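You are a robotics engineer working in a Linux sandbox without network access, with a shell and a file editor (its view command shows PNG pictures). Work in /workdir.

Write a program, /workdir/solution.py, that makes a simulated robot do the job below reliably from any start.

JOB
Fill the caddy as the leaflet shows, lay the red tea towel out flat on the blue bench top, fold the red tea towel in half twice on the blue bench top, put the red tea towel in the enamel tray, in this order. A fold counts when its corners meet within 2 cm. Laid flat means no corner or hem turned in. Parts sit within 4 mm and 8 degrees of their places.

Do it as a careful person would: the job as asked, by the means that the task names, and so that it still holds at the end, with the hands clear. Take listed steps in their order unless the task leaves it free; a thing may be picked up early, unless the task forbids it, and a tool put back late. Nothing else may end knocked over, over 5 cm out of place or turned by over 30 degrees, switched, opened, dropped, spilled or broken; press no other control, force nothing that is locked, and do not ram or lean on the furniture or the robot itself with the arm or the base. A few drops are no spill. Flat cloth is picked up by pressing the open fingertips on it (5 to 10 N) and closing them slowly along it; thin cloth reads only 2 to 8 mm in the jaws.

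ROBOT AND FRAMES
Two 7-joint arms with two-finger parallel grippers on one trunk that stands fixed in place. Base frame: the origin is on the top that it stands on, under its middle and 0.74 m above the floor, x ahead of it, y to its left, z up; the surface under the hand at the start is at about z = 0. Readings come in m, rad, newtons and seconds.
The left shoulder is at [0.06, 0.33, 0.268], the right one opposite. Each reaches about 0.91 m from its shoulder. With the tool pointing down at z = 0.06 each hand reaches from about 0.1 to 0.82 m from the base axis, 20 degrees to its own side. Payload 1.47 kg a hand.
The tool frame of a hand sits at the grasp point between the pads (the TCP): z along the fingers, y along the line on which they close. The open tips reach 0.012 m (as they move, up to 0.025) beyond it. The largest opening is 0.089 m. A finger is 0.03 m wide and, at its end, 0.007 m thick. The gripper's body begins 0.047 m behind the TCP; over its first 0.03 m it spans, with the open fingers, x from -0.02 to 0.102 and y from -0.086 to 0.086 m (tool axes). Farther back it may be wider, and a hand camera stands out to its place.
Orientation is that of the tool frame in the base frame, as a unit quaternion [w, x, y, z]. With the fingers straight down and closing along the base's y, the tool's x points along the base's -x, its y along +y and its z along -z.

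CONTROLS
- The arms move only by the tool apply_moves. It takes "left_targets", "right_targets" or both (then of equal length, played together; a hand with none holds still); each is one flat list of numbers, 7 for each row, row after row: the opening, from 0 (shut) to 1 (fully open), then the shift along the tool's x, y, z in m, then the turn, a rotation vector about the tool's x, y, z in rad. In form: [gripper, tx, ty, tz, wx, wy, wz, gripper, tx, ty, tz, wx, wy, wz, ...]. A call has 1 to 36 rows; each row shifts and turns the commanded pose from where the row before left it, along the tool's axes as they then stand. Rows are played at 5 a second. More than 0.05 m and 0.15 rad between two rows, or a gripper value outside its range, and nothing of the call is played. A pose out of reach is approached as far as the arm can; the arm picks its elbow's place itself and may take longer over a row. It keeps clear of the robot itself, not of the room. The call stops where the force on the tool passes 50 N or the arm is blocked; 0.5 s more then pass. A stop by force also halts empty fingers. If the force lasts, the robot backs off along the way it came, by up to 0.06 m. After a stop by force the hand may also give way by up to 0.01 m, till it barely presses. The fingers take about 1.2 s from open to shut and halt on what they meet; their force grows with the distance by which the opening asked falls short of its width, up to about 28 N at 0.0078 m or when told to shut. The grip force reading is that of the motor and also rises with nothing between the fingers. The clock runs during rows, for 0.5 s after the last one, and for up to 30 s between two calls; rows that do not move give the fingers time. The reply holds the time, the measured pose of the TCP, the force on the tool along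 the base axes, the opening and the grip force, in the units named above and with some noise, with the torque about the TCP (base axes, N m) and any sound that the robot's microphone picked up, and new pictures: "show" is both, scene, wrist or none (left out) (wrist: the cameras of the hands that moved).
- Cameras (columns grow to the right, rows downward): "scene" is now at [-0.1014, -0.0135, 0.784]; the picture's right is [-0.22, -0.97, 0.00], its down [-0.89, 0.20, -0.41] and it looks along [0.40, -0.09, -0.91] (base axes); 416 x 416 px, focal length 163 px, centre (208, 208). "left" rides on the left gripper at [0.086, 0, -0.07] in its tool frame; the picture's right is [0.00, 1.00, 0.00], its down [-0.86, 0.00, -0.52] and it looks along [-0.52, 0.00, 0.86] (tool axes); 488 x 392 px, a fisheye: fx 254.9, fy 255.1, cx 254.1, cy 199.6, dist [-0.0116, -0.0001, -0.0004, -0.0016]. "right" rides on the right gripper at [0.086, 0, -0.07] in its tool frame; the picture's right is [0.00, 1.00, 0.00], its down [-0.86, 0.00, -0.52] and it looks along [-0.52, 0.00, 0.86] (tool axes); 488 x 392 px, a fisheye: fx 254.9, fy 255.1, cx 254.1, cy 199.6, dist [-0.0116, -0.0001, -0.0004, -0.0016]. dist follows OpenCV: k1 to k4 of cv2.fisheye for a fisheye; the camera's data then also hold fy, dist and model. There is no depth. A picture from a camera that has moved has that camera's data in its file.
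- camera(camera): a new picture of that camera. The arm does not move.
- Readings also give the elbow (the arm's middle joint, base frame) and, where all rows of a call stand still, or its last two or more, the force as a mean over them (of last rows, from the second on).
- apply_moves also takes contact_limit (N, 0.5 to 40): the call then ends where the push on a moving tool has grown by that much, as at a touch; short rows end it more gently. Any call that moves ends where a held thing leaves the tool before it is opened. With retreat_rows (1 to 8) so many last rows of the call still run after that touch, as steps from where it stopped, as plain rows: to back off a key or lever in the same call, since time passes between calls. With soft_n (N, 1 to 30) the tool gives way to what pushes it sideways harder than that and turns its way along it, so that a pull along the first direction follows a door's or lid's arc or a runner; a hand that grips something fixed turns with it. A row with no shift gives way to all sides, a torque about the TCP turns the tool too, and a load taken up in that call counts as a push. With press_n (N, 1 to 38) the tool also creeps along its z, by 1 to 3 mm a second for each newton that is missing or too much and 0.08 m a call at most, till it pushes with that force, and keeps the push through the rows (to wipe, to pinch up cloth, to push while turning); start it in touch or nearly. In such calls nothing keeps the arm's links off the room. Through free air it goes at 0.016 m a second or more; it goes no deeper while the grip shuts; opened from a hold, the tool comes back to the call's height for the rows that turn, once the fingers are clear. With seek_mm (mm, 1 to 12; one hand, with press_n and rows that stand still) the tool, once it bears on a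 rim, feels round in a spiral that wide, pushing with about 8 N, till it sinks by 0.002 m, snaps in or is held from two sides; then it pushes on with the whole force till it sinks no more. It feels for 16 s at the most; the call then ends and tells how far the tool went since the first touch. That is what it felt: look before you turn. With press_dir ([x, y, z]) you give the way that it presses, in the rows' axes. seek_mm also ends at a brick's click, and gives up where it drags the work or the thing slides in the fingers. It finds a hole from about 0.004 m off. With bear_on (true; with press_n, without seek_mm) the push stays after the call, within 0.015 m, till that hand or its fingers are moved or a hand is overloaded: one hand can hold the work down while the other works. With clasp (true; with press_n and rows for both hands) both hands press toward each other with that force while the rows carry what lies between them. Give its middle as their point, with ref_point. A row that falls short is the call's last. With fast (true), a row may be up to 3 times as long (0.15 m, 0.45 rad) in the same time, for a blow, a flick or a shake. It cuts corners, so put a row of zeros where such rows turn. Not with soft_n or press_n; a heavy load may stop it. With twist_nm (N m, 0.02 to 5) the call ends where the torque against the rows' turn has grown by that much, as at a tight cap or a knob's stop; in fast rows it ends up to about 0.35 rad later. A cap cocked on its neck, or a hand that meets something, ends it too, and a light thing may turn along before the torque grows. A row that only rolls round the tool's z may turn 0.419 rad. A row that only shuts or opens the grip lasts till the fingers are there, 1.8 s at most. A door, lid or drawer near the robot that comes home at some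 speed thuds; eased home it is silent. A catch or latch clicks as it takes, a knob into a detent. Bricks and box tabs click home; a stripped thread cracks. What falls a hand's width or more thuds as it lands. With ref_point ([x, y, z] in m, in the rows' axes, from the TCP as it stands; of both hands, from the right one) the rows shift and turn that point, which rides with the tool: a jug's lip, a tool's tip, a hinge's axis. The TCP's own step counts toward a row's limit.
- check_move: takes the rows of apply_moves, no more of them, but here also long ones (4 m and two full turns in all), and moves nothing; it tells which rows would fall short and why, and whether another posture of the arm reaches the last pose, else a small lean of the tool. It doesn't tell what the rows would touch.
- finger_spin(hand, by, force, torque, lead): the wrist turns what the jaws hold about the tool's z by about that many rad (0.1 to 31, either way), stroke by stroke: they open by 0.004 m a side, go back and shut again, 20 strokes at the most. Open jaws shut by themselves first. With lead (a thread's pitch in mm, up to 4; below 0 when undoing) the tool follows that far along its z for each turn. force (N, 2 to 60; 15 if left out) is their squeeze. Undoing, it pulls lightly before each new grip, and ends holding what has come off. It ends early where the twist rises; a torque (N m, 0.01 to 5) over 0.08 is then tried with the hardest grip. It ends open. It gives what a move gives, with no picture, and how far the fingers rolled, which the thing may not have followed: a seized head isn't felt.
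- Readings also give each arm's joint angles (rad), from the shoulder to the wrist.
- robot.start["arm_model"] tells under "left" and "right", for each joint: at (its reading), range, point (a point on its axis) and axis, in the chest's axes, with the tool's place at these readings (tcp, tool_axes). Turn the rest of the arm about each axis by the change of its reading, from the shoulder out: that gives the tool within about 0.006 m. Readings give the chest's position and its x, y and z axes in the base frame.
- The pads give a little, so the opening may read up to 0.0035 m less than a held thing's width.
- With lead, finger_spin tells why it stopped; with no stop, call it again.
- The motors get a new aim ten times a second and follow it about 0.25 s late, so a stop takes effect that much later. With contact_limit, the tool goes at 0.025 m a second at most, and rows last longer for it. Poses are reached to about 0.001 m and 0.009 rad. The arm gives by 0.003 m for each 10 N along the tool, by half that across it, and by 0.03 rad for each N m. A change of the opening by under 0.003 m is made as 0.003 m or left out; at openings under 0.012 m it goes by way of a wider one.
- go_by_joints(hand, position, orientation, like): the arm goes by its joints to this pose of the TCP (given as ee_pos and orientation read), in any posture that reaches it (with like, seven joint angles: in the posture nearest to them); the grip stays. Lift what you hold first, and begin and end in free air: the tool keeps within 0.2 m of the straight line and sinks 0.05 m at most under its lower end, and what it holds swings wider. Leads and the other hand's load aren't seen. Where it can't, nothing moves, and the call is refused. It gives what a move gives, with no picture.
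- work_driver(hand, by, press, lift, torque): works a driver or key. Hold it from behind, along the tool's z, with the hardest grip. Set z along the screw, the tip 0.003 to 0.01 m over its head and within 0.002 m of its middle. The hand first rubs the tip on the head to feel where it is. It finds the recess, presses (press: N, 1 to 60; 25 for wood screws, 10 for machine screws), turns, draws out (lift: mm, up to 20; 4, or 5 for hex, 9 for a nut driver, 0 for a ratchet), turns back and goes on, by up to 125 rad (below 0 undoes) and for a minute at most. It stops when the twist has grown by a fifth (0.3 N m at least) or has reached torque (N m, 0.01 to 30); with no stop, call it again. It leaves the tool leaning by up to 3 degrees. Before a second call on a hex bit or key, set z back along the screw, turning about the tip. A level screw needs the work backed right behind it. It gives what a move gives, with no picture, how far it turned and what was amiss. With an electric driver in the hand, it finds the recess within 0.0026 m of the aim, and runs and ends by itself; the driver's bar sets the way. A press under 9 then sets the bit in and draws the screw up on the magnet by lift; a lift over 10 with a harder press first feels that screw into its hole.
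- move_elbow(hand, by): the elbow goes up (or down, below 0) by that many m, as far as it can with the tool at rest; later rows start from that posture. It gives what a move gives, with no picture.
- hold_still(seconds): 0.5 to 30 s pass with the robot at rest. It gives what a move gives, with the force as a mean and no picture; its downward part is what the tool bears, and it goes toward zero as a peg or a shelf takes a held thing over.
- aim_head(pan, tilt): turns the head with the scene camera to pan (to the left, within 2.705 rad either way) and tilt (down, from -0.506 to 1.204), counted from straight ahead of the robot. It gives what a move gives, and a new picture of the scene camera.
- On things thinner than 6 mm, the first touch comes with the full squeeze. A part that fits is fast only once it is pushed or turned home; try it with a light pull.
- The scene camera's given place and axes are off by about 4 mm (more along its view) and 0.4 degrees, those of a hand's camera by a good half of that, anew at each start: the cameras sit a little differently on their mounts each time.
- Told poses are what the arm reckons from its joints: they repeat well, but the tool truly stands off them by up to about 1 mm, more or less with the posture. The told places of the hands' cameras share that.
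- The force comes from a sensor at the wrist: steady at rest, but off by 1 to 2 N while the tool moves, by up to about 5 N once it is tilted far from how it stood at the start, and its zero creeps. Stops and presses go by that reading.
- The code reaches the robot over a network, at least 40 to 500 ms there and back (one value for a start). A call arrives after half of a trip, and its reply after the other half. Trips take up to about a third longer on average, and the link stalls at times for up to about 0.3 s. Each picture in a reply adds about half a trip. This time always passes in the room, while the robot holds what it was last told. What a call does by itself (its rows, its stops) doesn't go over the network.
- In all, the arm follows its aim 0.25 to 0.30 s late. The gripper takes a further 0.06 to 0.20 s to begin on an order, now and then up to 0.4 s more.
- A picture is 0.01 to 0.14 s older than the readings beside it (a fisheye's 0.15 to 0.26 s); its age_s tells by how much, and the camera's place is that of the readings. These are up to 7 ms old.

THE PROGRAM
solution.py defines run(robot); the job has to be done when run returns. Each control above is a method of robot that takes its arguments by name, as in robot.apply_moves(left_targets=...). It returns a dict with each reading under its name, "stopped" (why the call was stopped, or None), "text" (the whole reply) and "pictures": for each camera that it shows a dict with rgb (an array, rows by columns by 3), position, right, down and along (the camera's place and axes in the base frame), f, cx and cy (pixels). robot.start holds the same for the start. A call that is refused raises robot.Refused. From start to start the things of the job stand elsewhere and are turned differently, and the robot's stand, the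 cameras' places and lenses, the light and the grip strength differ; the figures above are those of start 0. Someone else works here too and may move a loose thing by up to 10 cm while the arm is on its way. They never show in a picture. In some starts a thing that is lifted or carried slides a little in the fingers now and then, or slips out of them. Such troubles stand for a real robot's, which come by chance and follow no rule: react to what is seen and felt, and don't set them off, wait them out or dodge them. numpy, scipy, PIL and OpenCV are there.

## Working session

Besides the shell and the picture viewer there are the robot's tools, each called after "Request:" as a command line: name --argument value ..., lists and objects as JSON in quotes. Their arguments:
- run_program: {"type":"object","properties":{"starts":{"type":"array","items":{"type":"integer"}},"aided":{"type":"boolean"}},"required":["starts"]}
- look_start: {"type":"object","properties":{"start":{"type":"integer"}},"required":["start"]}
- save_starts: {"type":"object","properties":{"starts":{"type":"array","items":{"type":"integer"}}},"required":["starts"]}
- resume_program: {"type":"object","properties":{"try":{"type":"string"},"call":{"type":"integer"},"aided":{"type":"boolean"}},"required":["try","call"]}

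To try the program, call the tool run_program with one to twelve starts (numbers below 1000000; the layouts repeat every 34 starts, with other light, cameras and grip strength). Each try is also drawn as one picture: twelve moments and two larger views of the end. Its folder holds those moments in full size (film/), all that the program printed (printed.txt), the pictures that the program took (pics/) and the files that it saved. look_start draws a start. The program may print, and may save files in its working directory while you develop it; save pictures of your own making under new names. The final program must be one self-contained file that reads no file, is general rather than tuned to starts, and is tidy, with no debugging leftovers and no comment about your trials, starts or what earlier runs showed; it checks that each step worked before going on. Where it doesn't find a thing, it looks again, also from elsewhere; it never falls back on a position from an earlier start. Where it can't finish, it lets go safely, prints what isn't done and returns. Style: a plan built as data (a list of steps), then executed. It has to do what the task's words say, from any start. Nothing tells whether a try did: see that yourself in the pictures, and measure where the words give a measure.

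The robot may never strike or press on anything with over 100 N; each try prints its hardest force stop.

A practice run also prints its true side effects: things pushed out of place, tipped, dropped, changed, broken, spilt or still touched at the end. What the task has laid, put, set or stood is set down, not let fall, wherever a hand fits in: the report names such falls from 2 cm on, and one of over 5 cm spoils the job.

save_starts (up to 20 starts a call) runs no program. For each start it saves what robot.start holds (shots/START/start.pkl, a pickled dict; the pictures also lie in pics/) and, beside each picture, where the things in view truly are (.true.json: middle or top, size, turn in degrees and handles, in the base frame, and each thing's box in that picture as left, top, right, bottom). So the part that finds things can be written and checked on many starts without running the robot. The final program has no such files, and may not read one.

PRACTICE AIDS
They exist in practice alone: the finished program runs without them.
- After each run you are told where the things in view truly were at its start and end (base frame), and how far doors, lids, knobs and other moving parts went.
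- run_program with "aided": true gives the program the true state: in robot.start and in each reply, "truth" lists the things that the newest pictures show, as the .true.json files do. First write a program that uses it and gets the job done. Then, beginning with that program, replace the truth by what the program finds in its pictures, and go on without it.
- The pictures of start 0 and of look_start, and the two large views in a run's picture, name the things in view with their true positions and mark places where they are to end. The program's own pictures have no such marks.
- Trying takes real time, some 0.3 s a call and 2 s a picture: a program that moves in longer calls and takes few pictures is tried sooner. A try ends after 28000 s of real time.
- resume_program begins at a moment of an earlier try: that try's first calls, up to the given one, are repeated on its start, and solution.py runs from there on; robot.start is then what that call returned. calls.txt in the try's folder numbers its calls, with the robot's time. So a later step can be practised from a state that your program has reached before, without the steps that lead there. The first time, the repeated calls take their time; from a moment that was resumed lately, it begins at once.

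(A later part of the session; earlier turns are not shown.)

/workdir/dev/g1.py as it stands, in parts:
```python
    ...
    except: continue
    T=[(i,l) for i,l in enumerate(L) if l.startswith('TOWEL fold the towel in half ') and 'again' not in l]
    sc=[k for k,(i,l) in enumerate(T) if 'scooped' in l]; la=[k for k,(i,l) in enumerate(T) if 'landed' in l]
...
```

```bash
cd /workdir; for r in 090 092 104 112; do for d in runs/${r}_start*; do echo -n "$(basename $d | sed 's/_start/:/') "; awk '/STEP fold the towel in half call/{p=1} /STEP turn the folded/{p=0} p' $d/log.txt | grep -B16 -m1 scooped | grep -E "TOWEL|SHORT" | head -2 | sed -E 's/TOWEL fold the towel in half//; s/open.*//; s/SHORT//' | tr '\n' ' '; grep EDGE $d/log.txt | head -1 | tr '\n' ' ';  python3 dev/g1.py $r 2>/dev/null | grep "^$(basename $d | sed 's/_start/:/') " | sed -E 's/.*L drag *(-?[0-9]+).*\| R.*/ drag \1/' | tr -d '\n'; echo; done; done
```

```text
090:206   [[614, -75, -5], [302, -76, 1], [304, -532, 1], [615, -530, 0]]   [-0. -1.] EDGE 0.6000  drag 5
090:232   [[611, -79, -7], [303, -80, 1], [303, -537, 1], [617, -530, 0]]   [-3. -1.] EDGE 0.6000  drag 5
090:306   [[615, -82, -6], [304, -83, 1], [304, -542, 1], [620, -535, -1]]   [-2.  1.] EDGE 0.6000  drag 12
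090:309   [[614, -80, -7], [303, -82, 1], [302, -539, 1], [618, -536, 0]]   [-0. -1.] EDGE 0.5980  drag 4
090:310   [[619, -85, -6], [306, -86, 1], [303, -543, 4], [618, -540, 0]]   [-1. -1.] EDGE 0.5970  drag 13
090:312   [[614, 18, -6], [305, 20, 1], [301, -436, 1], [614, -435, 1]]   [-2.  3.] EDGE 0.5990  drag 6
090:316   [[616, -79, -6], [303, -84, 1], [305, -538, 3], [618, -534, 0]]   [-1.  1.] EDGE 0.5990  drag 13
090:318   [[615, -82, -6], [303, -84, 1], [304, -540, 2], [618, -532, 0]]   [-0.  1.] EDGE 0.5980  drag 15
090:320   [[615, -85, -7], [305, -90, 1], [309, -545, 12], [622, -539, -2]]   [-1.  0.] EDGE 0.5990  drag 9
090:322   [[614, 21, -5], [304, 18, 1], [304, -439, 1], [620, -432, 0]]   [-1.  0.] EDGE 0.6010  drag 3
090:324   [[615, -77, -7], [304, -81, 1], [302, -538, 1], [618, -534, 0]]   [-2.  3.] EDGE 0.5990  drag 12
090:67   [[564, -22, -2], [253, -26, 1], [253, -484, 1], [569, -476, 0]]   [-2.  3.] EDGE 0.5490  drag 4
092:306   [[615, -82, -6], [304, -85, 1], [308, -542, 1], [621, -536, -1]]   [-1. -1.] EDGE 0.6000  drag 3
092:307   [[615, -17, -4], [304, -21, 1], [308, -478, 1], [622, -471, -2]]   [-2. -1.] EDGE 0.5980  drag 0
092:310   [[617, -83, -5], [304, -84, 1], [301, -540, 1], [616, -539, 0]]   [-0. -0.] EDGE 0.5960  drag 0
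092:313   [[566, -84, -7], [257, -85, 1], [256, -544, 1], [572, -535, -1]]   [-1. -0.] EDGE 0.5490  drag 0
092:314   [[614, -23, -5], [303, -29, 1], [310, -485, 2], [622, -479, -2]]   [-2. -0.] EDGE 0.6000  drag 3
092:316   [[616, -79, -8], [305, -85, 1], [307, -543, 1], [622, -534, -1]]   [-1. -1.] EDGE 0.5990  drag 1
092:318   [[618, -81, -8], [307, -86, 1], [312, -538, 16], [624, -536, -3]]   [-1.  1.] EDGE 0.5990  drag 0
092:320   [[616, -83, -9], [306, -84, 1], [304, -541, 6], [619, -538, 0]]   [-2.  1.] EDGE 0.5990  drag 3
092:322   [[616, 23, -6], [305, 19, 1], [304, -437, 1], [619, -431, 0]]   [-3. -1.] EDGE 0.6010  drag 4
092:324   [[617, -80, -7], [305, -87, 1], [314, -542, 15], [624, -537, -7]]   [-1. -0.] EDGE 0.5990  drag 2
092:329   [[564, -29, -5], [252, -38, 1], [259, -492, 3], [572, -486, -2]]   [ 3. -1.] EDGE 0.5500  drag 0
092:333   [[616, -77, -10], [306, -80, 1], [303, -537, 1], [618, -534, 0]]   [-2. -0.] EDGE 0.5990  drag 1
104:1025   [[617, -35, -1], [305, -35, 1], [304, -494, 1], [619, -488, 0]]   [-1. -1.] EDGE 0.5980  drag -1
104:1026   [[615, 20, -7], [305, 16, 1], [304, -441, 1], [619, -436, 0]]   [-1.  1.] EDGE 0.6000  drag 2
104:1031 EDGE 0.6000 
104:1035   [[614, -78, -6], [302, -87, 1], [306, -544, 1], [621, -535, -1]]   [ 1. -0.] EDGE 0.5990  drag 1
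104:1040   [[617, -80, -7], [305, -85, 1], [312, -536, 18], [623, -535, -2]]   [-1. -0.] EDGE 0.5980  drag 0
104:1041   [[616, -83, -6], [304, -90, 1], [304, -546, 1], [620, -538, 0]]   [-0.  1.] EDGE 0.6000  drag 1
104:310 
104:313   [[566, -78, -6], [255, -85, 1], [258, -544, 1], [573, -534, -2]]   [ 0. -1.] EDGE 0.5490  drag 0
104:314   [[616, -28, -8], [306, -34, 1], [312, -489, 2], [624, -480, -6]]   [-2.  0.] EDGE 0.6010  drag 2
104:318   [[616, -80, -8], [305, -84, 1], [305, -541, 1], [619, -535, 0]]   [1. 2.] EDGE 0.5990  drag 0
104:329   [[566, -35, -6], [255, -40, 1], [271, -490, 23], [574, -490, -6]]   [-1. -0.] EDGE 0.5500  drag 0
104:333 
112:310   [[616, -87, -8], [306, -85, 1], [304, -542, 8], [619, -539, 0]]   [0. 1.] EDGE 0.5970  drag 0
112:400   [[617, -84, -8], [305, -88, 1], [309, -543, 12], [622, -539, -2]]   [-1. -0.] EDGE 0.6000  drag 1
112:401   [[620, -79, -8], [307, -82, 1], [304, -537, 1], [619, -532, 0]]   [-1.  2.] EDGE 0.5990  drag 14
112:402   [[617, -78, -6], [307, -79, 1], [308, -536, 1], [620, -529, 0]]   [-2. -0.] EDGE 0.6000  drag 1
112:403   [[618, -79, -7], [305, -84, 1], [310, -537, 16], [621, -535, -1]]   [-1.  1.] EDGE 0.5980  drag 0
112:404   [[619, -78, -8], [307, -80, 1], [307, -537, 2], [620, -529, 0]]   [-1. -1.] EDGE 0.5970  drag 8
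112:405   [[618, 20, -3], [305, 17, 1], [305, -440, 1], [621, -435, -1]]   [-3. -2.] EDGE 0.6010  drag 3
112:406   [[615, -77, -7], [304, -85, 1], [308, -541, 8], [620, -534, -1]]   [-1.  1.] EDGE 0.5990  drag 1
112:407   [[567, -24, -5], [255, -29, 1], [256, -484, 2], [570, -479, 0]]   [-1. -0.] EDGE 0.5480  drag 0
112:408   [[614, -82, -4], [306, -83, 1], [305, -538, 1], [618, -532, 0]]   [-1.  0.] EDGE 0.6010  drag 3
112:409   [[617, -20, -5], [304, -23, 1], [307, -479, 2], [620, -470, 0]]   [-1.  1.] EDGE 0.6000  drag 2
112:410   [[616, -74, -7], [306, -78, 1], [304, -535, 1], [619, -529, 0]]   [-2.  1.] EDGE 0.6000  drag 1
```

```bash
cd /workdir; grep -E "SHORT|GRIP|RETRY|STEP|TOWEL fold" runs/089_start206/log.txt | cut -c1-170 | head -30; cat dev/src/10_core.py
```

```text
STEP take the left hand out of the way call 0
STEP put the relish bottle in the caddy call 1
STEP put the mustard bottle in the caddy call 25
STEP put the tomato sauce bottle in the caddy call 54
STEP put the herb pot in the caddy call 68
STEP put the pepper pot in the caddy call 85
STEP put the salt pot in the caddy call 99
STEP lay the towel out flat call 116
STEP fold the towel in half call 182
SHORT [42. 49.]
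TOWEL fold the towel in half  [[613, -74, -3], [301, -82, 1], [305, -539, 1], [618, -531, 0]] open 0.99 top 0.008 gaps 01 312 32 313 | 03 457 12 457 02 557 13 549
SHORT [-1. -1.]
GRIP [0.0, 0.002]
RETRY the towel is not in the jaws
"""Fill the sauce caddy, lay the tea towel flat, fold it twice and put it in the enamel tray.

Lengths are in metres and angles in radians, in the robot's base frame.
"""
import re
from collections import namedtuple
from contextlib import suppress
from functools import partial
from itertools import cycle, islice, product

import cv2
import numpy as np
from scipy.optimize import least_squares
from scipy.spatial.distance import cdist
from scipy.spatial.transform import Rotation

rad = np.radians
LEFT, RIGHT = HANDS = ("left", "right")
OPEN = 0.089            # widest opening of the jaws
ELBOW_BACK = -0.075     # the elbows stay ahead of this x, clear of what stands behind the robot


class Failed(Exception):
    """A step cannot go on as planned."""


class Cramped(Failed):
    """An elbow would go too far back."""


# ---------------------------------------------------------------- geometry

def vec(*values):
    return np.hstack(values).astype(float)


def length(v):
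    return float(np.linalg.norm(v))


def unit(v):
    return np.asarray(v, float) / length(v)


def heading(v):
    return float(np.arctan2(v[1], v[0]))


def ray(angle):
    return vec(np.cos(angle), np.sin(angle))


def turned(points, angle):
    c, s = np.cos(angle), np.sin(angle)
    return np.asarray(points, float) @ np.array([[c, s], [-s, c]])


def across(v):
    """The direction a quarter turn to the left of v."""
    return vec(-v[1], v[0])


def wrap(angle):
    return (angle + np.pi) % (2 * np.pi) - np.pi


def spin(rotvec):
    return Rotation.from_rotvec(rotvec).as_matrix()


def rotvec_of(matrix):
    return Rotation.from_matrix(matrix).as_rotvec()


def at_height(points, z):
    points = np.asarray(points, float)
    return np.concatenate([points, np.broadcast_to(z, points.shape[:-1])[..., None]], -1)


def leaning(angle, toward):
    """The turn that leans the top of a thing toward a level direction."""
    return spin(angle * vec(across(toward), 0))


def down(yaw, lean=0.0, toward=None):
    """Tool axes with the fingers down and the camera toward yaw; the hand's top leans toward a direction."""
    c, s = np.cos(yaw), np.sin(yaw)
    return leaning(lean, ray(yaw) if toward is None else toward) @ np.array([[c, s, 0], [s, -c, 0], [0, 0, -1.0]])


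def yaw_of(axes):
    return heading(axes[:2, 0] + across(axes[:2, 1]))


def lean_of(axes):
    """How far the hand's top leans toward its camera."""
    return -np.arcsin(axes[2, 0])


def tip_reach(width):
    """How far the fingertips stand beyond the TCP at this opening."""
    return 0.026 - 0.013 * (width / OPEN) ** 2.5


Pose = namedtuple("Pose", "point axes width", defaults=[None])


def raised(pose, by):
    return pose._replace(point=pose.point + (0, 0, by))


def at_level(pose, z):
    return raised(pose, z - pose.point[2])


def steps_needed(a, b, step, turn):
    return int(np.ceil(max(length(b.point - a.point) / step, length(rotvec_of(b.axes @ a.axes.T)) / turn, 1)))


def between(a, b, count):
    """Poses at even steps in a straight line, from after one pose up to another."""
    turn, width = rotvec_of(b.axes @ a.axes.T), a.width if b.width is None else b.width
    return [Pose(a.point + (b.point - a.point) * t, spin(turn * t) @ a.axes, width)
            for t in np.arange(1, count + 1) / count]


# ---------------------------------------------------------------- the robot

class Arm:
    """Kinematic model of one arm, to choose postures and to foresee where the links will go."""

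    def __init__(self, start, hand):
        model, chest = start["arm_model"][hand], np.array(start["chest position"])
        self.zero, self.limits = np.array(model["at"]), np.array(model["range"])
        self.axes = np.array([unit(axis) for axis in model["axis"]])
        self.points = np.array(model["point"]) + chest
        self.tool = Pose(np.array(model["tcp"]) + chest, np.array(model["tool_axes"]).T)
        self.base = self.points[0, :2]
        self.sign = 1 if hand == RIGHT else -1

    def links(self, joints):
        """The tool's pose, and a point and the axis of each joint."""
        turns = spin(self.axes * (joints - self.zero)[:, None])
        frame, shift, points, axes = np.eye(3), np.zeros(3), [], []
        for point, axis, turn in zip(self.points, self.axes, turns):
            points.append(frame @ point + shift)
            axes.append(frame @ axis)
            shift, frame = shift + frame @ (point - turn @ point), frame @ turn
        return Pose(frame @ self.tool.point + shift, frame @ self.tool.axes), np.array(points), np.array(axes)

    def solve(self, joints, pose, swing=None):
        """Joints for a pose, by least motion from the given ones; swing puts the elbow that far to the left."""
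        side = vec(across(unit(pose.point[:2] - self.base)), 0)
        for _ in range(60):
            tool, points, axes = self.links(joints)
            error = vec(pose.point - tool.point, rotvec_of(pose.axes @ tool.axes.T))
            jacobian = np.vstack([np.cross(axes, tool.point - points).T, axes.T])
            if swing is not None:
                error = vec(error, np.clip(swing - (points[3] - points[1]) @ side, -0.02, 0.02))
                jacobian = np.vstack([jacobian, vec(np.cross(axes[:3], points[3] - points[:3]) @ side, 0, 0, 0, 0)])
            if np.abs(error).max() < 5e-4:
                return joints
            step = jacobian.T @ np.linalg.solve(jacobian @ jacobian.T + 1e-4 * np.eye(len(error)), error)
            joints = joints + step * min(1, 0.25 / np.abs(step).max())
        return None

    def posture(self, pose, swing=0.0):
        """Joints for a pose with the elbow up, swung outward where it would stand too far back."""
        bearing = heading(pose.point[:2] - self.base)
        joints = vec(self.sign * bearing, 0.1, 0, 2.0, 0, 1.1, -self.sign * wrap(yaw_of(pose.axes) - bearing))
        for extra in np.arange(0, 0.13, 0.04):
            joints = self.solve(joints, pose, swing - np.sign(bearing) * extra)
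            if not self.allows(joints, 0.05):
                return None
            if self.elbow_room(joints) > 0.02:
                return joints
        return None

    def allows(self, joints, margin):
        return joints is not None and min(*(joints - self.limits[:, 0]), *(self.limits[:, 1] - joints)) > margin

    def elbow_room(self, joints):
        return self.links(joints)[1][3, 0] - ELBOW_BACK

    def room_along(self, poses, swing=0.0):
        """The elbow's least room on a way through poses, from the posture at the first; -1 if the arm cannot go it."""
        joints, least = self.posture(poses[0], swing), 0.03
        for a, b in zip(poses, poses[1:]):
            for pose in between(a, b, steps_needed(a, b, 0.08, 0.4)):
                joints = None if joints is None else self.solve(joints, pose)
                if not self.allows(joints, 0.08):
                    return -1
                least = min(least, self.elbow_room(joints))
        return least

    def best_swing(self, poses):
        """The elbow's swing at a way's start that leaves it the most room on that way."""
        return max((0.0, 0.04, -0.04, 0.08, -0.08), key=partial(self.room_along, poses))

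    def way_round(self, start, goal):
        """The poses by which to go straight to a goal, with the hand turning the way round that its wrist allows."""
        bearings = [heading(pose.point[:2] - self.base) for pose in (start, goal)]
        yaws = [yaw_of(pose.axes) for pose in (start, goal)]
        turn = wrap(yaws[1] - bearings[1]) - wrap(yaws[0] - bearings[0]) + wrap(bearings[1] - bearings[0])
        half = Pose((start.point + goal.point) / 2, spin([0, 0, turn / 2]) @ start.axes, goal.width)
        return [half, goal] if abs(turn) > 2 else [goal]

    def way_up(self, pose):
        """The poses by which an empty hand rises clear and upright; near its base it stays low, for the elbow's sake."""
        (x, y, z), axes, _ = pose
        top = max(z, 0.2 if length((x, y) - self.base) > 0.3 or y < -0.5 else 0.09)
        return [Pose(vec(x, y, min(z + 0.06, top)), axes), Pose(vec(x, y, top), down(yaw_of(axes), max(lean_of(axes), 0)))]

    def balls(self, joints):
        """Centres and radii of balls that fill the arm and its hand."""
        tool, points, _ = self.links(joints)
        hand = tool.point + np.array([[0, 0, -0.27], [0, 0, -0.12], [0, -0.04, -0.07], [0, 0.04, -0.07],
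                                      [0.03, 0, -0.12], [0.082, 0, -0.08]]) @ tool.axes.T
        rods = [(points[1], points[3], 0.055), (points[3], points[5], 0.05), (points[5], points[6], 0.05),
                (*hand[0:2], 0.05), (*hand[2:4], 0.035), (*hand[4:6], 0.028)]
        return (np.vstack([np.linspace(a, b, 9) for a, b, _ in rods]), np.repeat([r for _, _, r in rods], 9))


class Rig:
    """The robot's controls, in terms of poses in the base frame."""

    def __init__(self, robot):
        self.robot, self.reply = robot, robot.start
        self.arms = {hand: Arm(robot.start, hand) for hand in HANDS}
        self.width = {hand: 0.0 if self.read(hand, "finger_force") > 5 else min(OPEN, self.read(hand, "gripper_width"))
                      for hand in HANDS}
        self.mount = {hand: np.zeros(6) for hand in HANDS}

    def read(self, hand, what):
        return self.reply[f"{hand}_{what}"]

    def pose(self, hand):
        w, x, y, z = self.read(hand, "orientation")
        return Pose(np.array(self.read(hand, "ee_pos")), Rotation.from_quat([x, y, z, w]).as_matrix(), self.width[hand])

    def look(self, hand):
        tool = self.pose(hand)._replace(width=self.read(hand, "gripper_width"))
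        return View(self.robot.camera(camera=hand)["pictures"][hand], self.mount[hand], tool)

    def foresee(self, paths):
        """Refuse paths that are out of reach, or on which the arms would meet or an elbow would go too far back."""
        joints = {hand: np.array(self.read(hand, "joint angles")) for hand in HANDS}
        count, rooms = len(next(iter(paths.values()))), []
        for index in [*range(0, count - 1, 2), count - 1]:
            for hand in paths:
                joints[hand] = self.arms[hand].solve(joints[hand], paths[hand][index])
                if joints[hand] is None:
                    raise Failed(f"a pose is out of the {hand} arm's reach")
            (a, ra), (b, rb) = (self.arms[hand].balls(joints[hand]) for hand in HANDS)
            rooms.append([(cdist(a, b) - ra[:, None] - rb).min(),
                          *(self.arms[hand].elbow_room(joints[hand]) for hand in paths)])
        meeting, *cramped = np.min(rooms, 0) < np.minimum(0, vec(rooms[0]) - 0.003)
        if meeting:
            raise Failed("the arms would meet")
        if any(cramped):
            raise Cramped("an elbow has no room for a move")

    def play(self, paths, **options):
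        """Play one row between each two poses of each hand's path. With contact_limit, tells if it touched."""
        self.foresee(paths)
        rows = {hand: [vec(b.width / OPEN, a.axes.T @ (b.point - a.point), rotvec_of(a.axes.T @ b.axes))
                       for a, b in zip(path, path[1:])] for hand, path in paths.items()}
        laden = any(map(self.holds, paths))
        for first in range(0, len(next(iter(rows.values()))), 36):
            targets = {f"{hand}_targets": vec(*rows[hand][first:first + 36]).tolist() for hand in rows}
            self.reply = self.robot.apply_moves(**targets, **options)
            self.width.update({hand: paths[hand][:first + 37][-1].width for hand in paths})
            stop = self.reply["stopped"]
            if stop and "left the tool" in stop and not laden:      # cloth that only clung to the fingers
                row = first + int(re.search(r"row (\d+)|$", stop)[1] or 1)
                return self.move({hand: path[row:] for hand, path in paths.items()}, **options)
            if stop and ("left the tool" in stop or not {"contact_limit", "seek_mm"} & set(options)):
                raise Failed(stop)
            if stop:
                return True
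            if "out of reach" in self.reply["text"] or "meet the other arm" in self.reply["text"]:
                raise Failed("a pose is out of reach")
        return False

    def move(self, goals, step=0.04, turn=0.14, rest=0, **options):
        """Take each hand through its poses in straight lines, after resting for some rows."""
        paths = {hand: [self.pose(hand)] * (1 + rest) for hand in goals}
        for poses in zip(*goals.values()):
            count = max(steps_needed(path[-1], pose, step, turn) for path, pose in zip(paths.values(), poses))
            for path, pose in zip(paths.values(), poses):
                path += between(path[-1], pose, count)
        return self.play(paths, **options)

    def shift(self, hands, offset, width=None, **options):
        poses = {hand: self.pose(hand) for hand in hands}
        return self.move({hand: [Pose(p.point + offset, p.axes, width)] for hand, p in poses.items()}, **options)

    def rise(self, hands, z, **options):
        """Move hands straight up or down to a height; they lean outward as they go if an elbow needs the room."""
        def goal(hand, lean):
            point, axes, _ = self.pose(hand)
            return Pose(vec(point[:2], z), leaning(lean, unit(point[:2] - self.arms[hand].base)) @ axes)

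        for lean in (0, 0.2, 0.4):
            with suppress(Cramped):
                return self.move({hand: [goal(hand, lean)] for hand in hands}, **options)
        return self.move({hand: [goal(hand, 0.6)] for hand in hands}, **options)

    def swing(self, hand, goal, **options):
        return self.move({hand: self.arms[hand].way_round(self.pose(hand), goal)}, **options)

    def travel(self, hand, goal, swing=0.0):
        """Take an empty hand through free air to a pose, with the arm in a known posture."""
        floor = max(0.12, min(goal.point[2], 0.2))
        if self.pose(hand).point[2] < floor - 0.01:
            self.rise([hand], floor)
        joints = self.arms[hand].posture(goal, swing)
        if joints is None:
            raise Failed(f"a pose is out of the {hand} arm's reach")
        x, y, z, w = Rotation.from_matrix(goal.axes).as_quat()
        try:
            self.reply = self.robot.go_by_joints(hand=hand, position=goal.point.tolist(),
                                                 orientation=[w, x, y, z], like=joints.tolist())
        except self.robot.Refused:
            self.swing(hand, Pose(goal.point, goal.axes))
        if self.reply["stopped"]:
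            raise Failed(self.reply["stopped"])

    def holds(self, hand):
        """Whether shut jaws have something between them; on thin cloth their force reads low."""
        width = self.read(hand, "gripper_width")
        return self.width[hand] == 0 and width > 0.001 and (width < 0.015 or self.read(hand, "finger_force") > 5)

    def withdraw(self, hand):
        self.move({hand: self.arms[hand].way_up(self.pose(hand))})

    def let_go(self, hands):
        """Lower whatever the hands hold till it rests, open them and lift them clear."""
        holding = [hand for hand in hands if self.holds(hand)]
        if holding:
            self.rise(holding, 0.028, step=0.01, contact_limit=3)
        for hand in hands:
            self.shift([hand], 0, width=min(self.read(hand, "gripper_width") + 0.02, OPEN))
            self.withdraw(hand)
```

```bash
cd /workdir; python3 dev/f9.py 092 104; diff <(sed -n '/def fold_across/,/def turn_stack/p' dev/src_104/45_fold.py) <(sed -n '/def fold_across/,/def turn_stack/p' dev/src/45_fold.py); cat dev/mock.py | head -70
```

```text
 092:306 f1   7   2, -3   4 | f2 e   3   0 top   0   1 low  -2   7 | end e   4  -1 top  -2   0 low  -3   8 | gap   7   9 | 165 471, 242 175, 241 186
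 092:307 f1   0   1, -4   0 | f2 e  -1   2 top   2   1 low   0   0 | end e   4  -0 top   1   2 low   0   0 | gap   5   6 | 163 480, 238 175, 242 171
 092:310 f1   2   0,  2  -1 | f2 e   1  -4 top   3  -3 low  -1   2 | end e  -1  -5 top   3  -4 low  -1   2 | gap   8   9 | 161 471, 236 171, 240 173
 092:313 f1   0  -2, -1   1 | f2 e   2  -6 top  11  -1 low   1   0 | end e   3  -6 top   6   0 low   4  -2 | gap  11  12 | 167 479, 246 169, 251 172
 092:314 f1   7   4, -7   3 | f2 e   3   0 top   1   3 low  -5   8 | end e   7  -2 top   0   3 low  -6   6 | gap   9  12 | 164 480, 232 173, 241 172
 092:316 f1  -1   1, -1   2 | f2 e  -0  -1 top   3  -1 low  -2  -1 | end e   2  -3 top   1  -2 low  -1   0 | gap   5   6 | 162 476, 242 174, 244 173
 092:318 f1   2   1,  0  -3 | f2 e   6   6 top   8  -4 low  -2   2 | end e   7   5 top   5  -1 low  -3   1 | gap  12  12 | 160 472, 232 173, 237 169
 092:320 f1  -4  -4,  2  -2 | f2 e   3 -11 top   5  -4 low   3  -4 | end e   6 -12 top   5  -4 low   2  -4 | gap  17  19 | 160 470, 245 175, 248 176
 092:322 f1   2   2,  3   2 | f2 e   2  -4 top   3  -4 low  -2   3 | end e   4  -6 top   2  -4 low  -2   2 | gap   9  11 | 162 472, 244 171, 241 178
 092:324 f1  -4   0, -4  -3 | f2 e   6   6 top   8   1 low   0  -4 | end e   8   4 top   8   1 low   1  -5 | gap  13  13 | 160 468, 238 167, 239 169
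 092:329 f1   2   3, -3   1 | f2 e   4  -4 top   4   0 low  -2   2 | end e   6  -6 top   1   0 low  -2   1 | gap   9  10 | 164 481, 236 172, 239 175
 092:333 f1  -1   0,  1  -1 | f2 e   0  -1 top   4  -3 low   0  -3 | end e   4  -4 top   3  -3 low   0  -4 | gap   7   9 | 167 477, 233 175, 242 175
104:1025 f1   2   0,  0   2 | f2 e  -2  10 top   4  -3 low   0   2 | end e   1   9 top   1  -1 low   1   3 | gap  13  11 | 163 471, 231 182, 238 179
104:1026 f1  -1  -2,  2  -1 | f2 e   4  11 top   6  -3 low   2  -1 | end e   6   9 top   5  -2 low   2   0 | gap  13  13 | 162 470, 237 167, 236 172
104:1035 f1   5   6, -2   5 | f2 e  -7   7 top   5   1 low  -7   5 | end e  -8   6 top   4   0 low -11   5 | gap  16  18 | 163 475, 236 183, 249 172
104:1040 f1  -2  -1,  1  -3 | f2 e   5  11 top   7  -3 low   1  -3 | end e   6   9 top   9  -3 low  -1  -3 | gap  14  14 | 160 471, 240 167, 238 172
104:1041 f1   2   3,  5   2 | f2 e  -3   7 top   5  -6 low  -3   2 | end e  -0   6 top   3  -7 low  -3   2 | gap  14  11 | 162 472, 238 173, 240 184
 104:313 f1   3   3, -1   3 | f2 e  -8   2 top   2   0 low  -4   2 | end e  -4   0 top   0   1 low  -4   2 | gap  12   7 | 166 482, 241 173, 250 170
 104:314 f1   5   4, -7   5 | f2 e  -4  12 top   5   3 low  -5   6 | end e  -3  10 top   6   2 low  -8   6 | gap  18  16 | 161 483, 235 173, 242 172
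 104:318 f1   0   2, -3   1 | f2 e  -1   7 top   4  -1 low  -2  -1 | end e   1   4 top   1   0 low  -1   1 | gap   9   7 | 163 469, 239 171, 245 168
 104:329 f1   0   1, -4   1 | f2 e   1  12 top   2   3 low  -2   1 | end e   2  10 top   1   3 low  -2   1 | gap  15  13 | 163 480, 231 176, 236 171
    mean f1   1   1, -1   1 | f2 e   1   3 top   4  -1 low  -2   1 | end e   3   1 top   3  -1 low  -2   1 | gap  11  11 | 163 475, 238 173, 242 174
     std f1   3   2,  3   2 | f2 e   4   6 top   3   3 low   2   3 | end e   4   6 top   3   3 low   3   3 | gap   4   3 |   2   5,   4   4,   4   4
20c20
<         arc(near, (0.075, 0.035, 0.052, -25), (0.042, 0.013, 0.025, -20), (0.028, -0.001, 0.016, -20), (0.023, -0.001, 0.016, -20))
---
>         arc(near, (0.075, 0.03, 0.052, -25), (0.042, 0.006, 0.025, -20), (0.028, -0.008, 0.016, -20), (0.023, -0.008, 0.016, -20))
exec(open('/workdir/dev/lib.py').read())
import sys,traceback
class Refused(Exception): pass
class Mock:
    Refused=Refused
    def __init__(s,l):
        s.start=start_of(l); s.st=dict(s.start); s.arms={h:Arm(s.start,h) for h in HANDS}; s.low={}; s.balls=None; s.tag=''; s.margin={}; s.far={}
        for h in HANDS: s.set(h,np.array(s.st[h+'_joint angles']))
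    def set(s,h,j):
        t,p,_=s.arms[h].links(j); x,y,z,w=Rotation.from_matrix(t.axes).as_quat()
        s.st.update({h+'_joint angles':j,h+'_ee_pos':t.point,h+'_orientation':[w,x,y,z]})
        k=(s.tag,h[0]); s.far[k]=max(s.far.get(k,0),float(length(p[5]-p[1])))
        lim=s.arms[h].limits; m=np.minimum(j-lim[:,0],lim[:,1]-j)
        if m.min()<0.0: s.margin[s.tag]=(h,int(m.argmin()),float(round(m.min(),2)))
        if s.balls is not None:
            c=clearance(t._replace(width=s.st[h+'_gripper_width']),s.balls)
            if c<s.low.get(s.tag,(1,))[0]: s.low[s.tag]=(float(round(c,3)),h[0],t.point.round(2).tolist())
    def apply_moves(s,**kw):
        for h in HANDS:
            if h+'_targets' not in kw: continue
            rows=np.reshape(kw[h+'_targets'],(-1,7)); j=s.st[h+'_joint angles']; t=s.arms[h].links(j)[0]; p,R=t.point,t.axes
            assert np.linalg.norm(rows[:,1:4],axis=1).max()<=0.05 and np.linalg.norm(rows[:,4:],axis=1).max()<=0.15,rows
            for r in rows:
                p=p+R@r[1:4]; R=R@spin(r[4:]); j=s.arms[h].solve(j,Pose(p,R)); s.st[h+'_gripper_width']=max(r[0]*OPEN,0.002); s.st[h+'_finger_force']=20; s.set(h,j)
        return dict(s.st,stopped=None,text='')
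    def move_elbow(s,hand,by): raise Failed('elbow')
    def go_by_joints(s,hand,position,orientation,like):
        s.set(hand,np.array(like)); return dict(s.st,stopped=None,text='')
def fake(box,cut=()):
    c=Cloth.__new__(Cloth); c.box=box; c.corners=box.corners(); c.whole=True; o=box.sides(100).reshape(-1,2)
    for k,n,d in cut:
        n=turned(n,box.angle); e=d-(box.corners()[k]-o)@n; o=o-np.maximum(e,0)[:,None]*n
    c.outline=c.raised_outline=o; return c
Rig.look=lambda s,h:None
def peek(tag,d=None): return d
def error_tray(b): pass
for l in map(int,sys.argv[1:]) if sys.argv[1:] else range(34):
    t=TR[l]; m=Mock(l); rig=Rig(m); f=Filling(rig); k=t['sauce caddy']; lf=t['leaflet']
    f.caddy=vec(k['centre'][:2],rad(k['yaw']%180-90)); f.placed=list(LEAFLET); a=rad(lf['yaw']-90); f.sheet=vec(lf['centre'][:2]+0.0965*ray(a),a)
    tray=Box(vec(t['enamel tray']['centre'][:2]),0.,TRAY_SIZE); m.balls=np.vstack([f.obstacles(),at_height(at_height(tray.sides(),0.028),0.002).reshape(-1,4)])
    find_tray=lambda v:tray; find_bench_edge=lambda v,y:t['blue bench top']['top'][0]+0.358
    w=Folding(rig,f); c=np.array(t['red tea towel']['own_corners'])[:,:2]; b0=Box((c[1]+c[3])/2,heading(c[1]-c[3])-np.arctan2(.31,.45)-rad(90),TOWEL_SIZE)
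    A=(0,vec(.363,.932),.112);B=(2,vec(-.58,-.815),.131); seq=[]
    def see(centre,height=0.38,yaw=0.):
        w.look(centre,height,yaw); n=len(seq); seq.append(0); g=Box(centre,0.,TOWEL_SIZE); m.tag='%s%d'%(step[:6],n)
        if step=='lay_flat': w.cloth=[lambda:fake(b0,[A,B]),lambda:fake(g,[A,B]),lambda:fake(g._replace(angle=.05)),lambda:fake(g._replace(centre=centre+(.009,.009))),lambda:fake(g._replace(angle=-.05)),lambda:fake(g)][n]()
        elif step=='fold_lengthwise' and n==6: w.cloth=fake(g._replace(centre=centre+(.003,0)))
        elif step=='fold_lengthwise': w.cloth=fake(Box(centre-(.048,0),0.,STRIP_SIZE))
        elif step=='turn_strip': w.cloth=fake(Box(centre,0.,STRIP_SIZE[::-1]))
        else: w.cloth=fake(Box(centre,0.,vec(.235,.165)))
        if n==1: w.goal=centre
        return w.cloth
    w.see=see; globals().update(corner_below=lambda v,e,o:e, overlap=lambda *a:0.02, log=lambda *a: print("   ",*a) if str(a[0]).startswith("ASIDE") and "-v" in os.environ.get("V","") else None)
    try:
        for step in ('lay_flat','fold_lengthwise','turn_strip','fold_across','turn_stack','put_in_tray'): getattr(w,step)()
        res='ok'
    except Failed as e: res='FAIL %s at %s %s'%(e,m.tag,'>'.join([x.name for x in traceback.extract_tb(e.__traceback__)][1:-1]))
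    far={k:round(v,3) for k,v in m.far.items() if v>0.636}
    if far: print(l,'stretch',far)
    if res!='ok' or m.margin or any(v[0]<-0.002 for v in m.low.values()): print(l,res,getattr(w,'goal',''),{k:v for k,v in m.low.items() if v[0]<-0.002},m.margin)
```

```bash
cd /workdir; cat dev/src/35_fill.py
```

```text
# ---------------------------------------------------------------- filling the caddy

CARRY_Z = 0.148     # height of a carried part's bottom: over the bottles in the caddy
APPROACH_Z = 0.21   # height from which the hand comes down on a part
RETREAT = 0.045     # how far the fingers draw back from a part that they have let go
LOOKOUTS = [[((0.33, -0.72, 0.33), -90), ((0.42, -0.63, 0.27), 0), ((0.33, -0.56, 0.33), 90)],
            [((0.36, -0.5, 0.3), 30), ((0.44, -0.74, 0.3), -40), ((0.32, -0.8, 0.3), -120)]]


class NoRoom(Failed):
    """Other things leave the hand no room."""


def hand_points(width):
    """Points on the outside of a hand and its wrist, in the tool frame."""
    half, tip = width / 2, tip_reach(width)
    finger = [(half, tip), (half + 0.007, tip), (half + 0.009, 0), (half + 0.017, -0.015), (half + 0.028, -0.03),
              (half + 0.042, -0.047), (half + 0.042, -0.075), (half + 0.015, -0.047)]
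    points = [(x, side * y, z) for y, z in finger for side in (-1, 1) for x in (-0.016, 0, 0.016)]
    points += [(x, y, z) for x in (-0.02, 0.04, 0.06, 0.08, 0.102) for y in (-0.03, -0.01, 0.01, 0.03)
               for z in (-0.047, -0.075)]
    points += [(*point, z) for point in circle((0, 0), 0.052, 16) for z in (-0.08, -0.14, -0.2)]
    return np.array(points)


def clearance(pose, balls):
    """Least distance from a hand to things given as balls, one (x, y, z, radius) in each row."""
    points = pose.point + hand_points(pose.width) @ pose.axes.T
    return (cdist(points, balls[:, :3]) - balls[:, 3]).min()


def balls_of(part, found):
    kind = part.kind
    chain = [(z, kind.radius) for z in np.linspace(0.008, kind.side - 0.006, 8)]
    chain += [(0.1, 0.016), (0.115, 0.008), (0.125, 0.006)] * (kind is BOTTLE)
    return np.array([vec(found.foot + z * found.axis, radius) for z, radius in chain])


class Filling:
    """Puts the parts in the caddy with the right hand, and keeps what is known of where things are."""

    def __init__(self, rig):
        self.rig, self.arm = rig, rig.arms[RIGHT]
        self.caddy = self.sheet = None
        self.views, self.loose, self.placed = [], {}, []

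    def empty(self):
        return [part for part in LEAFLET if part not in self.placed]

    def seated(self, part):
        return Found(vec(hole_of(part, self.caddy), CADDY_FLOOR), UP, 1)

    def obstacles(self, but=None):
        """All that stands on this end of the bench, as balls."""
        things = {**self.loose, **{part: self.seated(part) for part in self.placed}}
        block = self.caddy[:2] + turned(grid(np.linspace(-0.047, 0.047, 7), np.linspace(-0.081, 0.081, 11)), self.caddy[2])
        z, y = grid(np.arange(0, SHEET_TOP, 0.015), np.linspace(-1, 1, 29) * (SHEET_WIDTH / 2 - 0.01)).reshape(-1, 2).T
        sheet = at_height(self.sheet[:2] + turned(np.stack([-SHEET_SLOPE * z - 0.012, y], 1), self.sheet[2]), z)
        return np.vstack([at_height(at_height(block.reshape(-1, 2), 0.018), 0.018), at_height(sheet, 0.014),
                          *(balls_of(part, found) for part, found in things.items() if part is not but)])

    def free_places(self):
        """The places on the bench at which a loose part could be."""
        places = grid(np.arange(0.06, 0.6, 0.006), np.arange(-0.99, -0.25, 0.006)).reshape(-1, 2)
        x, y = turned(places - self.sheet[:2], -self.sheet[2]).T
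        clear = (x > 0.012) | (np.abs(y) > SHEET_WIDTH / 2 + 0.02)
        clear &= (np.abs(turned(places - self.caddy[:2], -self.caddy[2])) > CADDY_SIZE / 2).any(1)
        return places[clear & (np.linalg.norm(places - self.arm.base, axis=1) > 0.1)]

    def look_round(self, lookouts):
        rig, views = self.rig, []
        rig.rise([RIGHT], 0.38 if rig.pose(RIGHT).point[0] < 0.12 else 0.3)
        for point, yaw in lookouts:
            (rig.swing if rig.holds(RIGHT) else rig.travel)(RIGHT, Pose(vec(point), down(rad(yaw))))
            views.append(rig.look(RIGHT))
        return views

    def find_caddy(self, views):
        caddy = match_caddy(views, self.caddy)
        if self.caddy is None:
            self.rig.mount[RIGHT] = calibrate_camera(views, caddy)
        caddy = fit_caddy(views, self.empty(), caddy)
        if caddy is None:
            raise Failed("the caddy's holes are not in sight")
        self.caddy = caddy

    def survey(self):
        """Find the caddy, the leaflet and the loose parts; where one is not plain to see, look from more sides."""
        self.views, self.loose = [], {}
        for lookouts in LOOKOUTS:
            self.views += self.look_round(lookouts)
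            try:
                self.find_caddy(self.views)
            except Failed:
                continue
            self.sheet = find_sheet(self.views)
            finds = {part: find_part(self.views, part, self.free_places()) for part in self.empty()}
            for part, found in finds.items(): log("FOUND", part.name, found.foot, found.axis, "%.2f" % found.score, error(part, found))
            self.loose = {part: found for part, found in finds.items() if found.score > 0.33}
            if all(found.score > 0.55 and found.axis[2] for found in finds.values()):
                return

    def roomy(self, part, options):
        """Of (pose, dislike) pairs, the poses that the hand can come down to clear of the other things, best first."""
        balls, options = self.obstacles(but=part), list(options)
        rooms = [min(clearance(raised(pose, z), balls) for z in (0, 0.03, 0.06)) for pose, _ in options]
        ranked = sorted(zip(rooms, options), key=lambda pair: pair[1][1] - min(pair[0], 0.016))
        return [pose for room, (pose, _) in ranked if room > 0.001]

    def carrying(self, part, start, goal):
        """The poses by which a held part goes from one pose to over another, above all that stands between."""
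        start, goal = (at_level(pose, CARRY_Z + part.kind.grip_z)._replace(width=None) for pose in (start, goal))
        upright = goal._replace(axes=down(yaw_of(goal.axes), max(0, lean_of(goal.axes))))
        return [start, *self.arm.way_round(start, upright), goal]

    def can_carry(self, part, grasp, goal=None):
        """Whether the arm can come down to a grasp, lift the part, bring it to a goal and leave it there."""
        way = self.carrying(part, grasp, goal or grasp)
        if goal:
            way += [raised(goal, -0.01), *self.arm.way_up(Pose(goal.point - RETREAT * goal.axes[:, 2], goal.axes))]
        return self.arm.room_along([at_level(grasp, APPROACH_Z), grasp, *way]) > 0

    def hole_yaw(self, part):
        """Where the hand's camera points as a part goes in: the fingers then pass beside no bottle."""
        return wrap(self.caddy[2] - rad(90) * (part.kind is BOTTLE))

    def look_closer(self, part):
        """How far a part is from where it was thought to be, by one more view from near by."""
        view, found = self.rig.look(RIGHT), self.loose[part]
        near = at_height(grid(*[np.arange(-0.021, 0.022, 0.003)] * 2).reshape(-1, 2), 0)
        scores = likeness([view], part, found.foot + near, found.axis)
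        here = scores[np.linalg.norm(near, axis=1) < 0.0035].max()
        log("STILL %.2f %.2f" % (here, scores.max()), error(part, found))
        if here < max(0.2, 0.65 * scores.max()):
            raise Failed(f"the {part.name} is not where it was")
        log("   ", error(part, fit_part([*self.views, view], part, found)))
        return fit_part([*self.views, view], part, found).foot - found.foot

    def take(self, part, grasp):
        """Come down on a part from above, see that it is still there, and shut the jaws on it."""
        rig = self.rig
        rig.travel(RIGHT, at_level(grasp, APPROACH_Z))
        rig.move({RIGHT: [raised(grasp, max(0.06, 0.14 - grasp.point[2]))]})
        if rig.move({RIGHT: [grasp._replace(point=grasp.point + self.look_closer(part))]}, step=0.02, contact_limit=6):
            raise Failed(f"something is in the way of the {part.name}")
        rig.shift([RIGHT], 0, width=0.0)
        if abs(rig.read(RIGHT, "gripper_width") - 2 * part.kind.radius + 0.001) > 0.004:
            rig.shift([RIGHT], 0, width=grasp.width)
            raise Failed(f"the jaws missed the {part.name}")

    def release(self, part):
        self.rig.shift([RIGHT], 0, width=2 * part.kind.radius + 0.012)
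        self.rig.shift([RIGHT], -RETREAT * self.rig.pose(RIGHT).axes[:, 2])
        self.rig.withdraw(RIGHT)

    def set_down(self, part, pose):
        """Carry a held part to a pose on the bench, lower it till it touches and let go."""
        rig = self.rig
        rig.rise([RIGHT], CARRY_Z + part.kind.grip_z, step=0.025)
        rig.move({RIGHT: self.carrying(part, rig.pose(RIGHT), pose)[1:]}, step=0.03, turn=0.12)
        rig.rise([RIGHT], pose.point[2] - 0.01, step=0.01, contact_limit=3)
        self.release(part)

    def handle(self, part, grasp, place):
        """Take a part and place it; if that fails with the part still held, put it back."""
        self.take(part, grasp)
        try:
            place()
        except Failed:
            if self.rig.holds(RIGHT):
                self.set_down(part, grasp)
            raise

    def in_hole(self, part, held):
        """The pose with a part in its hole and at the bench's level, given the tool's axes as it holds the part."""
        return Pose(vec(hole_of(part, self.caddy), part.kind.grip_z), spin((self.hole_yaw(part) - yaw_of(held)) * UP) @ held)

    def grasps(self, part):
        """Grasps near a part's top, from above; where it lies, with the camera on that side."""
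        (foot, axis, _), kind = self.loose[part], part.kind
        width = 2 * kind.radius + 0.02
        if axis[2]:
            return self.roomy(part, [(Pose(foot + kind.grip_z * UP, down(yaw, lean), width),
                                      0.001 * abs(yaw - self.hole_yaw(part)) + 0.015 * lean)
                                     for lean in rad([0, 10, 18, 25]) for yaw in rad(np.arange(-150, 121, 15))])
        return self.roomy(part, [(Pose(vec((foot + (kind.grip_z - 0.008 + 0.012 * lean) * axis)[:2], 0.026 + 0.012 * lean),
                                       down(heading(axis) + skew, lean), width), 0.03 * abs(skew) - 0.015 * lean)
                                 for lean in rad([25, 15, 5]) for skew in rad([0, -12, 12])])

    def free_spots(self, part, room):
        """Spots of bare bench within easy reach that have some room about them, with how much they have."""
        bench = Plan(self.views, lambda view: view.like(BENCH), ((0.2, 0.52), (-0.9, -0.38)), 0, step=0.006)
        spots = bench.places[::5, ::5][cv2.blur(bench.value, (9, 9))[::5, ::5] > 0.85]
        balls = self.obstacles(but=part)
        rooms = (cdist(spots, balls[:, :2]) - balls[:, 3]).min(1)
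        return [(spot, gap) for spot, gap in zip(spots, rooms) if gap > room and length(spot - self.arm.base) < 0.6]

    def relocate(self, part, grasps, goals):
        """Move a part by the first grasp and goal that the arm can manage; goals gives (pose, dislike) pairs for a grasp."""
        for grasp in islice(filter(partial(self.can_carry, part), grasps), 4):
            for goal in self.roomy(part, goals(grasp))[:60]:
                if self.can_carry(part, grasp, goal):
                    log("pose", grasp.point, "yaw %.0f lean %.0f" % (np.degrees(yaw_of(grasp.axes)), np.degrees(lean_of(grasp.axes))), "to", goal.point, "yaw %.0f" % np.degrees(yaw_of(goal.axes)))
                    return self.handle(part, grasp, lambda: self.set_down(part, goal))
        raise NoRoom(f"there is no room for the hand at the {part.name}")

    def stand_elsewhere(self, part, away_from=None):
        """Stand a part, upright or lying, on a free spot of the bench."""
        (foot, axis, _), base, balls = self.loose[part], self.arm.base, self.obstacles(but=part)
        spots = [spot for spot, _ in self.free_spots(part, 0.045) if away_from is None or length(spot - away_from) > 0.16]

        def goals(grasp):
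            upright = spin(np.cross(vec(ray(yaw_of(grasp.axes)), 0), UP) * (0 if axis[2] else np.pi / 2))
            for spot, skew in product(spots, rad([0, -35, 35, -70, 70])):
                turn = spin((heading(spot - base) + skew - yaw_of(grasp.axes)) * UP) @ upright
                pose = Pose(vec(spot, 0) + turn @ (grasp.point - foot), turn @ grasp.axes, grasp.width)
                wrist = pose.point - 0.27 * pose.axes[:, 2]
                if cdist([wrist], balls[:, :3]).min() > 0.17 and length(wrist[:2] - base) > 0.24:
                    yield pose, 0.002 * abs(skew) - 0.03 * min(wrist[1], -0.35)

        self.relocate(part, self.grasps(part), goals)

    def lay_elsewhere(self, part):
        """Take a lying part by its middle and lay it on a roomy spot, with its top away from the arm's base."""
        (foot, axis, _), kind = self.loose[part], part.kind
        middle, spots = vec((foot + axis * kind.side / 2)[:2], 0.028), self.free_spots(part, kind.height / 2 + 0.01)
        grasps = self.roomy(part, [(Pose(middle + along * axis, down(heading(axis) + half, lean), 2 * kind.radius + 0.02),
                                    0.015 * abs(lean) + 0.1 * abs(along))
                                   for half, lean, along in product((0, np.pi), rad([0, -15, 15, -30]), (0, -0.015, 0.015))])

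        def goals(grasp):
            for (spot, room), skew in product(spots, rad([0, -45, 45, -90, 90])):
                outward = spot - self.arm.base
                turn = spin((heading(outward) + skew - heading(axis)) * UP)
                pose = Pose(vec(spot, middle[2]) + turn @ (grasp.point - middle), turn @ grasp.axes, grasp.width)
                twist = abs(wrap(yaw_of(pose.axes) - heading(outward)))
                yield pose, 0.003 * twist - 0.1 * room + 0.1 * abs(length(outward) - 0.35)

        self.relocate(part, grasps, goals)

    def make_room(self, part):
        """Move a standing part that is next to this one out of the way, or else move this one."""
        foot, axis, _ = self.loose[part]
        here = Pose(foot + part.kind.grip_z * axis, down(heading(axis)), 0.06)
        rooms = {other: clearance(here, balls_of(other, found))
                 for other, found in self.loose.items() if other is not part and found.axis[2]}
        for other in sorted(rooms, key=rooms.get):
            with suppress(NoRoom):
                if rooms[other] < 0.04:
                    return self.stand_elsewhere(other, away_from=here.point[:2])
        return self.stand_elsewhere(part, away_from=here.point[:2]) if axis[2] else self.lay_elsewhere(part)

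    def over_hole(self, part):
        """Carry a part to over its hole, wherever the caddy now is; gives the pose with the part at the bench's level."""
        rig, held = self.rig, self.rig.pose(RIGHT).axes
        rig.rise([RIGHT], CARRY_Z + part.kind.grip_z, step=0.025)
        for lookouts in [*LOOKOUTS, None]:
            rig.swing(RIGHT, raised(self.in_hole(part, held), CARRY_Z), step=0.03)
            caddy = fit_caddy([rig.look(RIGHT)], self.empty(), self.caddy)
            log("OVER", None if caddy is None else np.round(1000 * (hole_of(part, caddy) - hole_of(part, self.caddy)), 1))
            if caddy is not None:
                self.caddy = caddy
                return self.in_hole(part, held)
            if lookouts:
                self.find_caddy(self.look_round(lookouts))
        raise Failed("the caddy's holes are not in sight")

    def insert(self, part):
        """Lower a held part into its hole, feeling for the hole if it meets the rim."""
        rig, goal = self.rig, self.over_hole(part)
        rig.move({RIGHT: [raised(goal, CADDY_TOP + 0.018)]}, step=0.03)
        for seek, sunk in ((4, 0.01), (9, 0.005), (None, 0.005)):      # a part that has slid in the jaws seems to sink less
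            rig.rise([RIGHT], goal.point[2] - 0.006, step=0.01, contact_limit=4)
            log("DEPTH %.4f" % (rig.pose(RIGHT).point[2] - part.kind.grip_z), seek)
            if rig.pose(RIGHT).point[2] - part.kind.grip_z < CADDY_TOP - sunk:
                return
            if seek:
                rig.move({RIGHT: [rig.pose(RIGHT)]}, rest=3, press_n=9, seek_mm=seek, press_dir=(-UP @ goal.axes).tolist())
                rig.shift([RIGHT], 0.002 * UP)
        raise Failed(f"the {part.name} does not go into its hole")

    def stands_in_hole(self, part):
        view = self.rig.look(RIGHT)
        top = at_height(circle(hole_of(part, self.caddy), 0.008, 8), CADDY_FLOOR + part.kind.side + 0.004)
        log("SEATED %.2f" % view.at(view.like(top_colour(part)), top)[0].mean(), error(part, self.seated(part)))
        return view.at(view.like(top_colour(part)), top)[0].mean() > 0.2

    def try_to_put(self, part):
        """Put a part in its hole and give True, or else do what must be done first."""
        if part not in self.loose:
            self.survey()
        if part not in self.loose:
            raise Failed(f"the {part.name} is not in sight")
        if not self.loose[part].axis[2]:
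            with suppress(NoRoom):
                return self.stand_elsewhere(part)
        for grasp in self.grasps(part):
            if self.loose[part].axis[2] and self.can_carry(part, grasp, self.in_hole(part, grasp.axes)):
                log("pose", grasp.point, "yaw %.0f lean %.0f" % (np.degrees(yaw_of(grasp.axes)), np.degrees(lean_of(grasp.axes))))
                self.handle(part, grasp, lambda: self.insert(part))
                self.release(part)
                return self.stands_in_hole(part)
        return self.make_room(part)

    def put(self, part):
        trouble = Failed(f"the {part.name} is not seen in its hole")
        for _ in range(8):
            try:
                TAG[0] = part.name
                if self.try_to_put(part):
                    self.placed.append(part)
                    del self.loose[part]
                    return
            except Failed as failure:
                log("TROUBLE", failure)
                trouble = failure
                self.rig.let_go([RIGHT])
            self.loose = {}
        raise trouble
```

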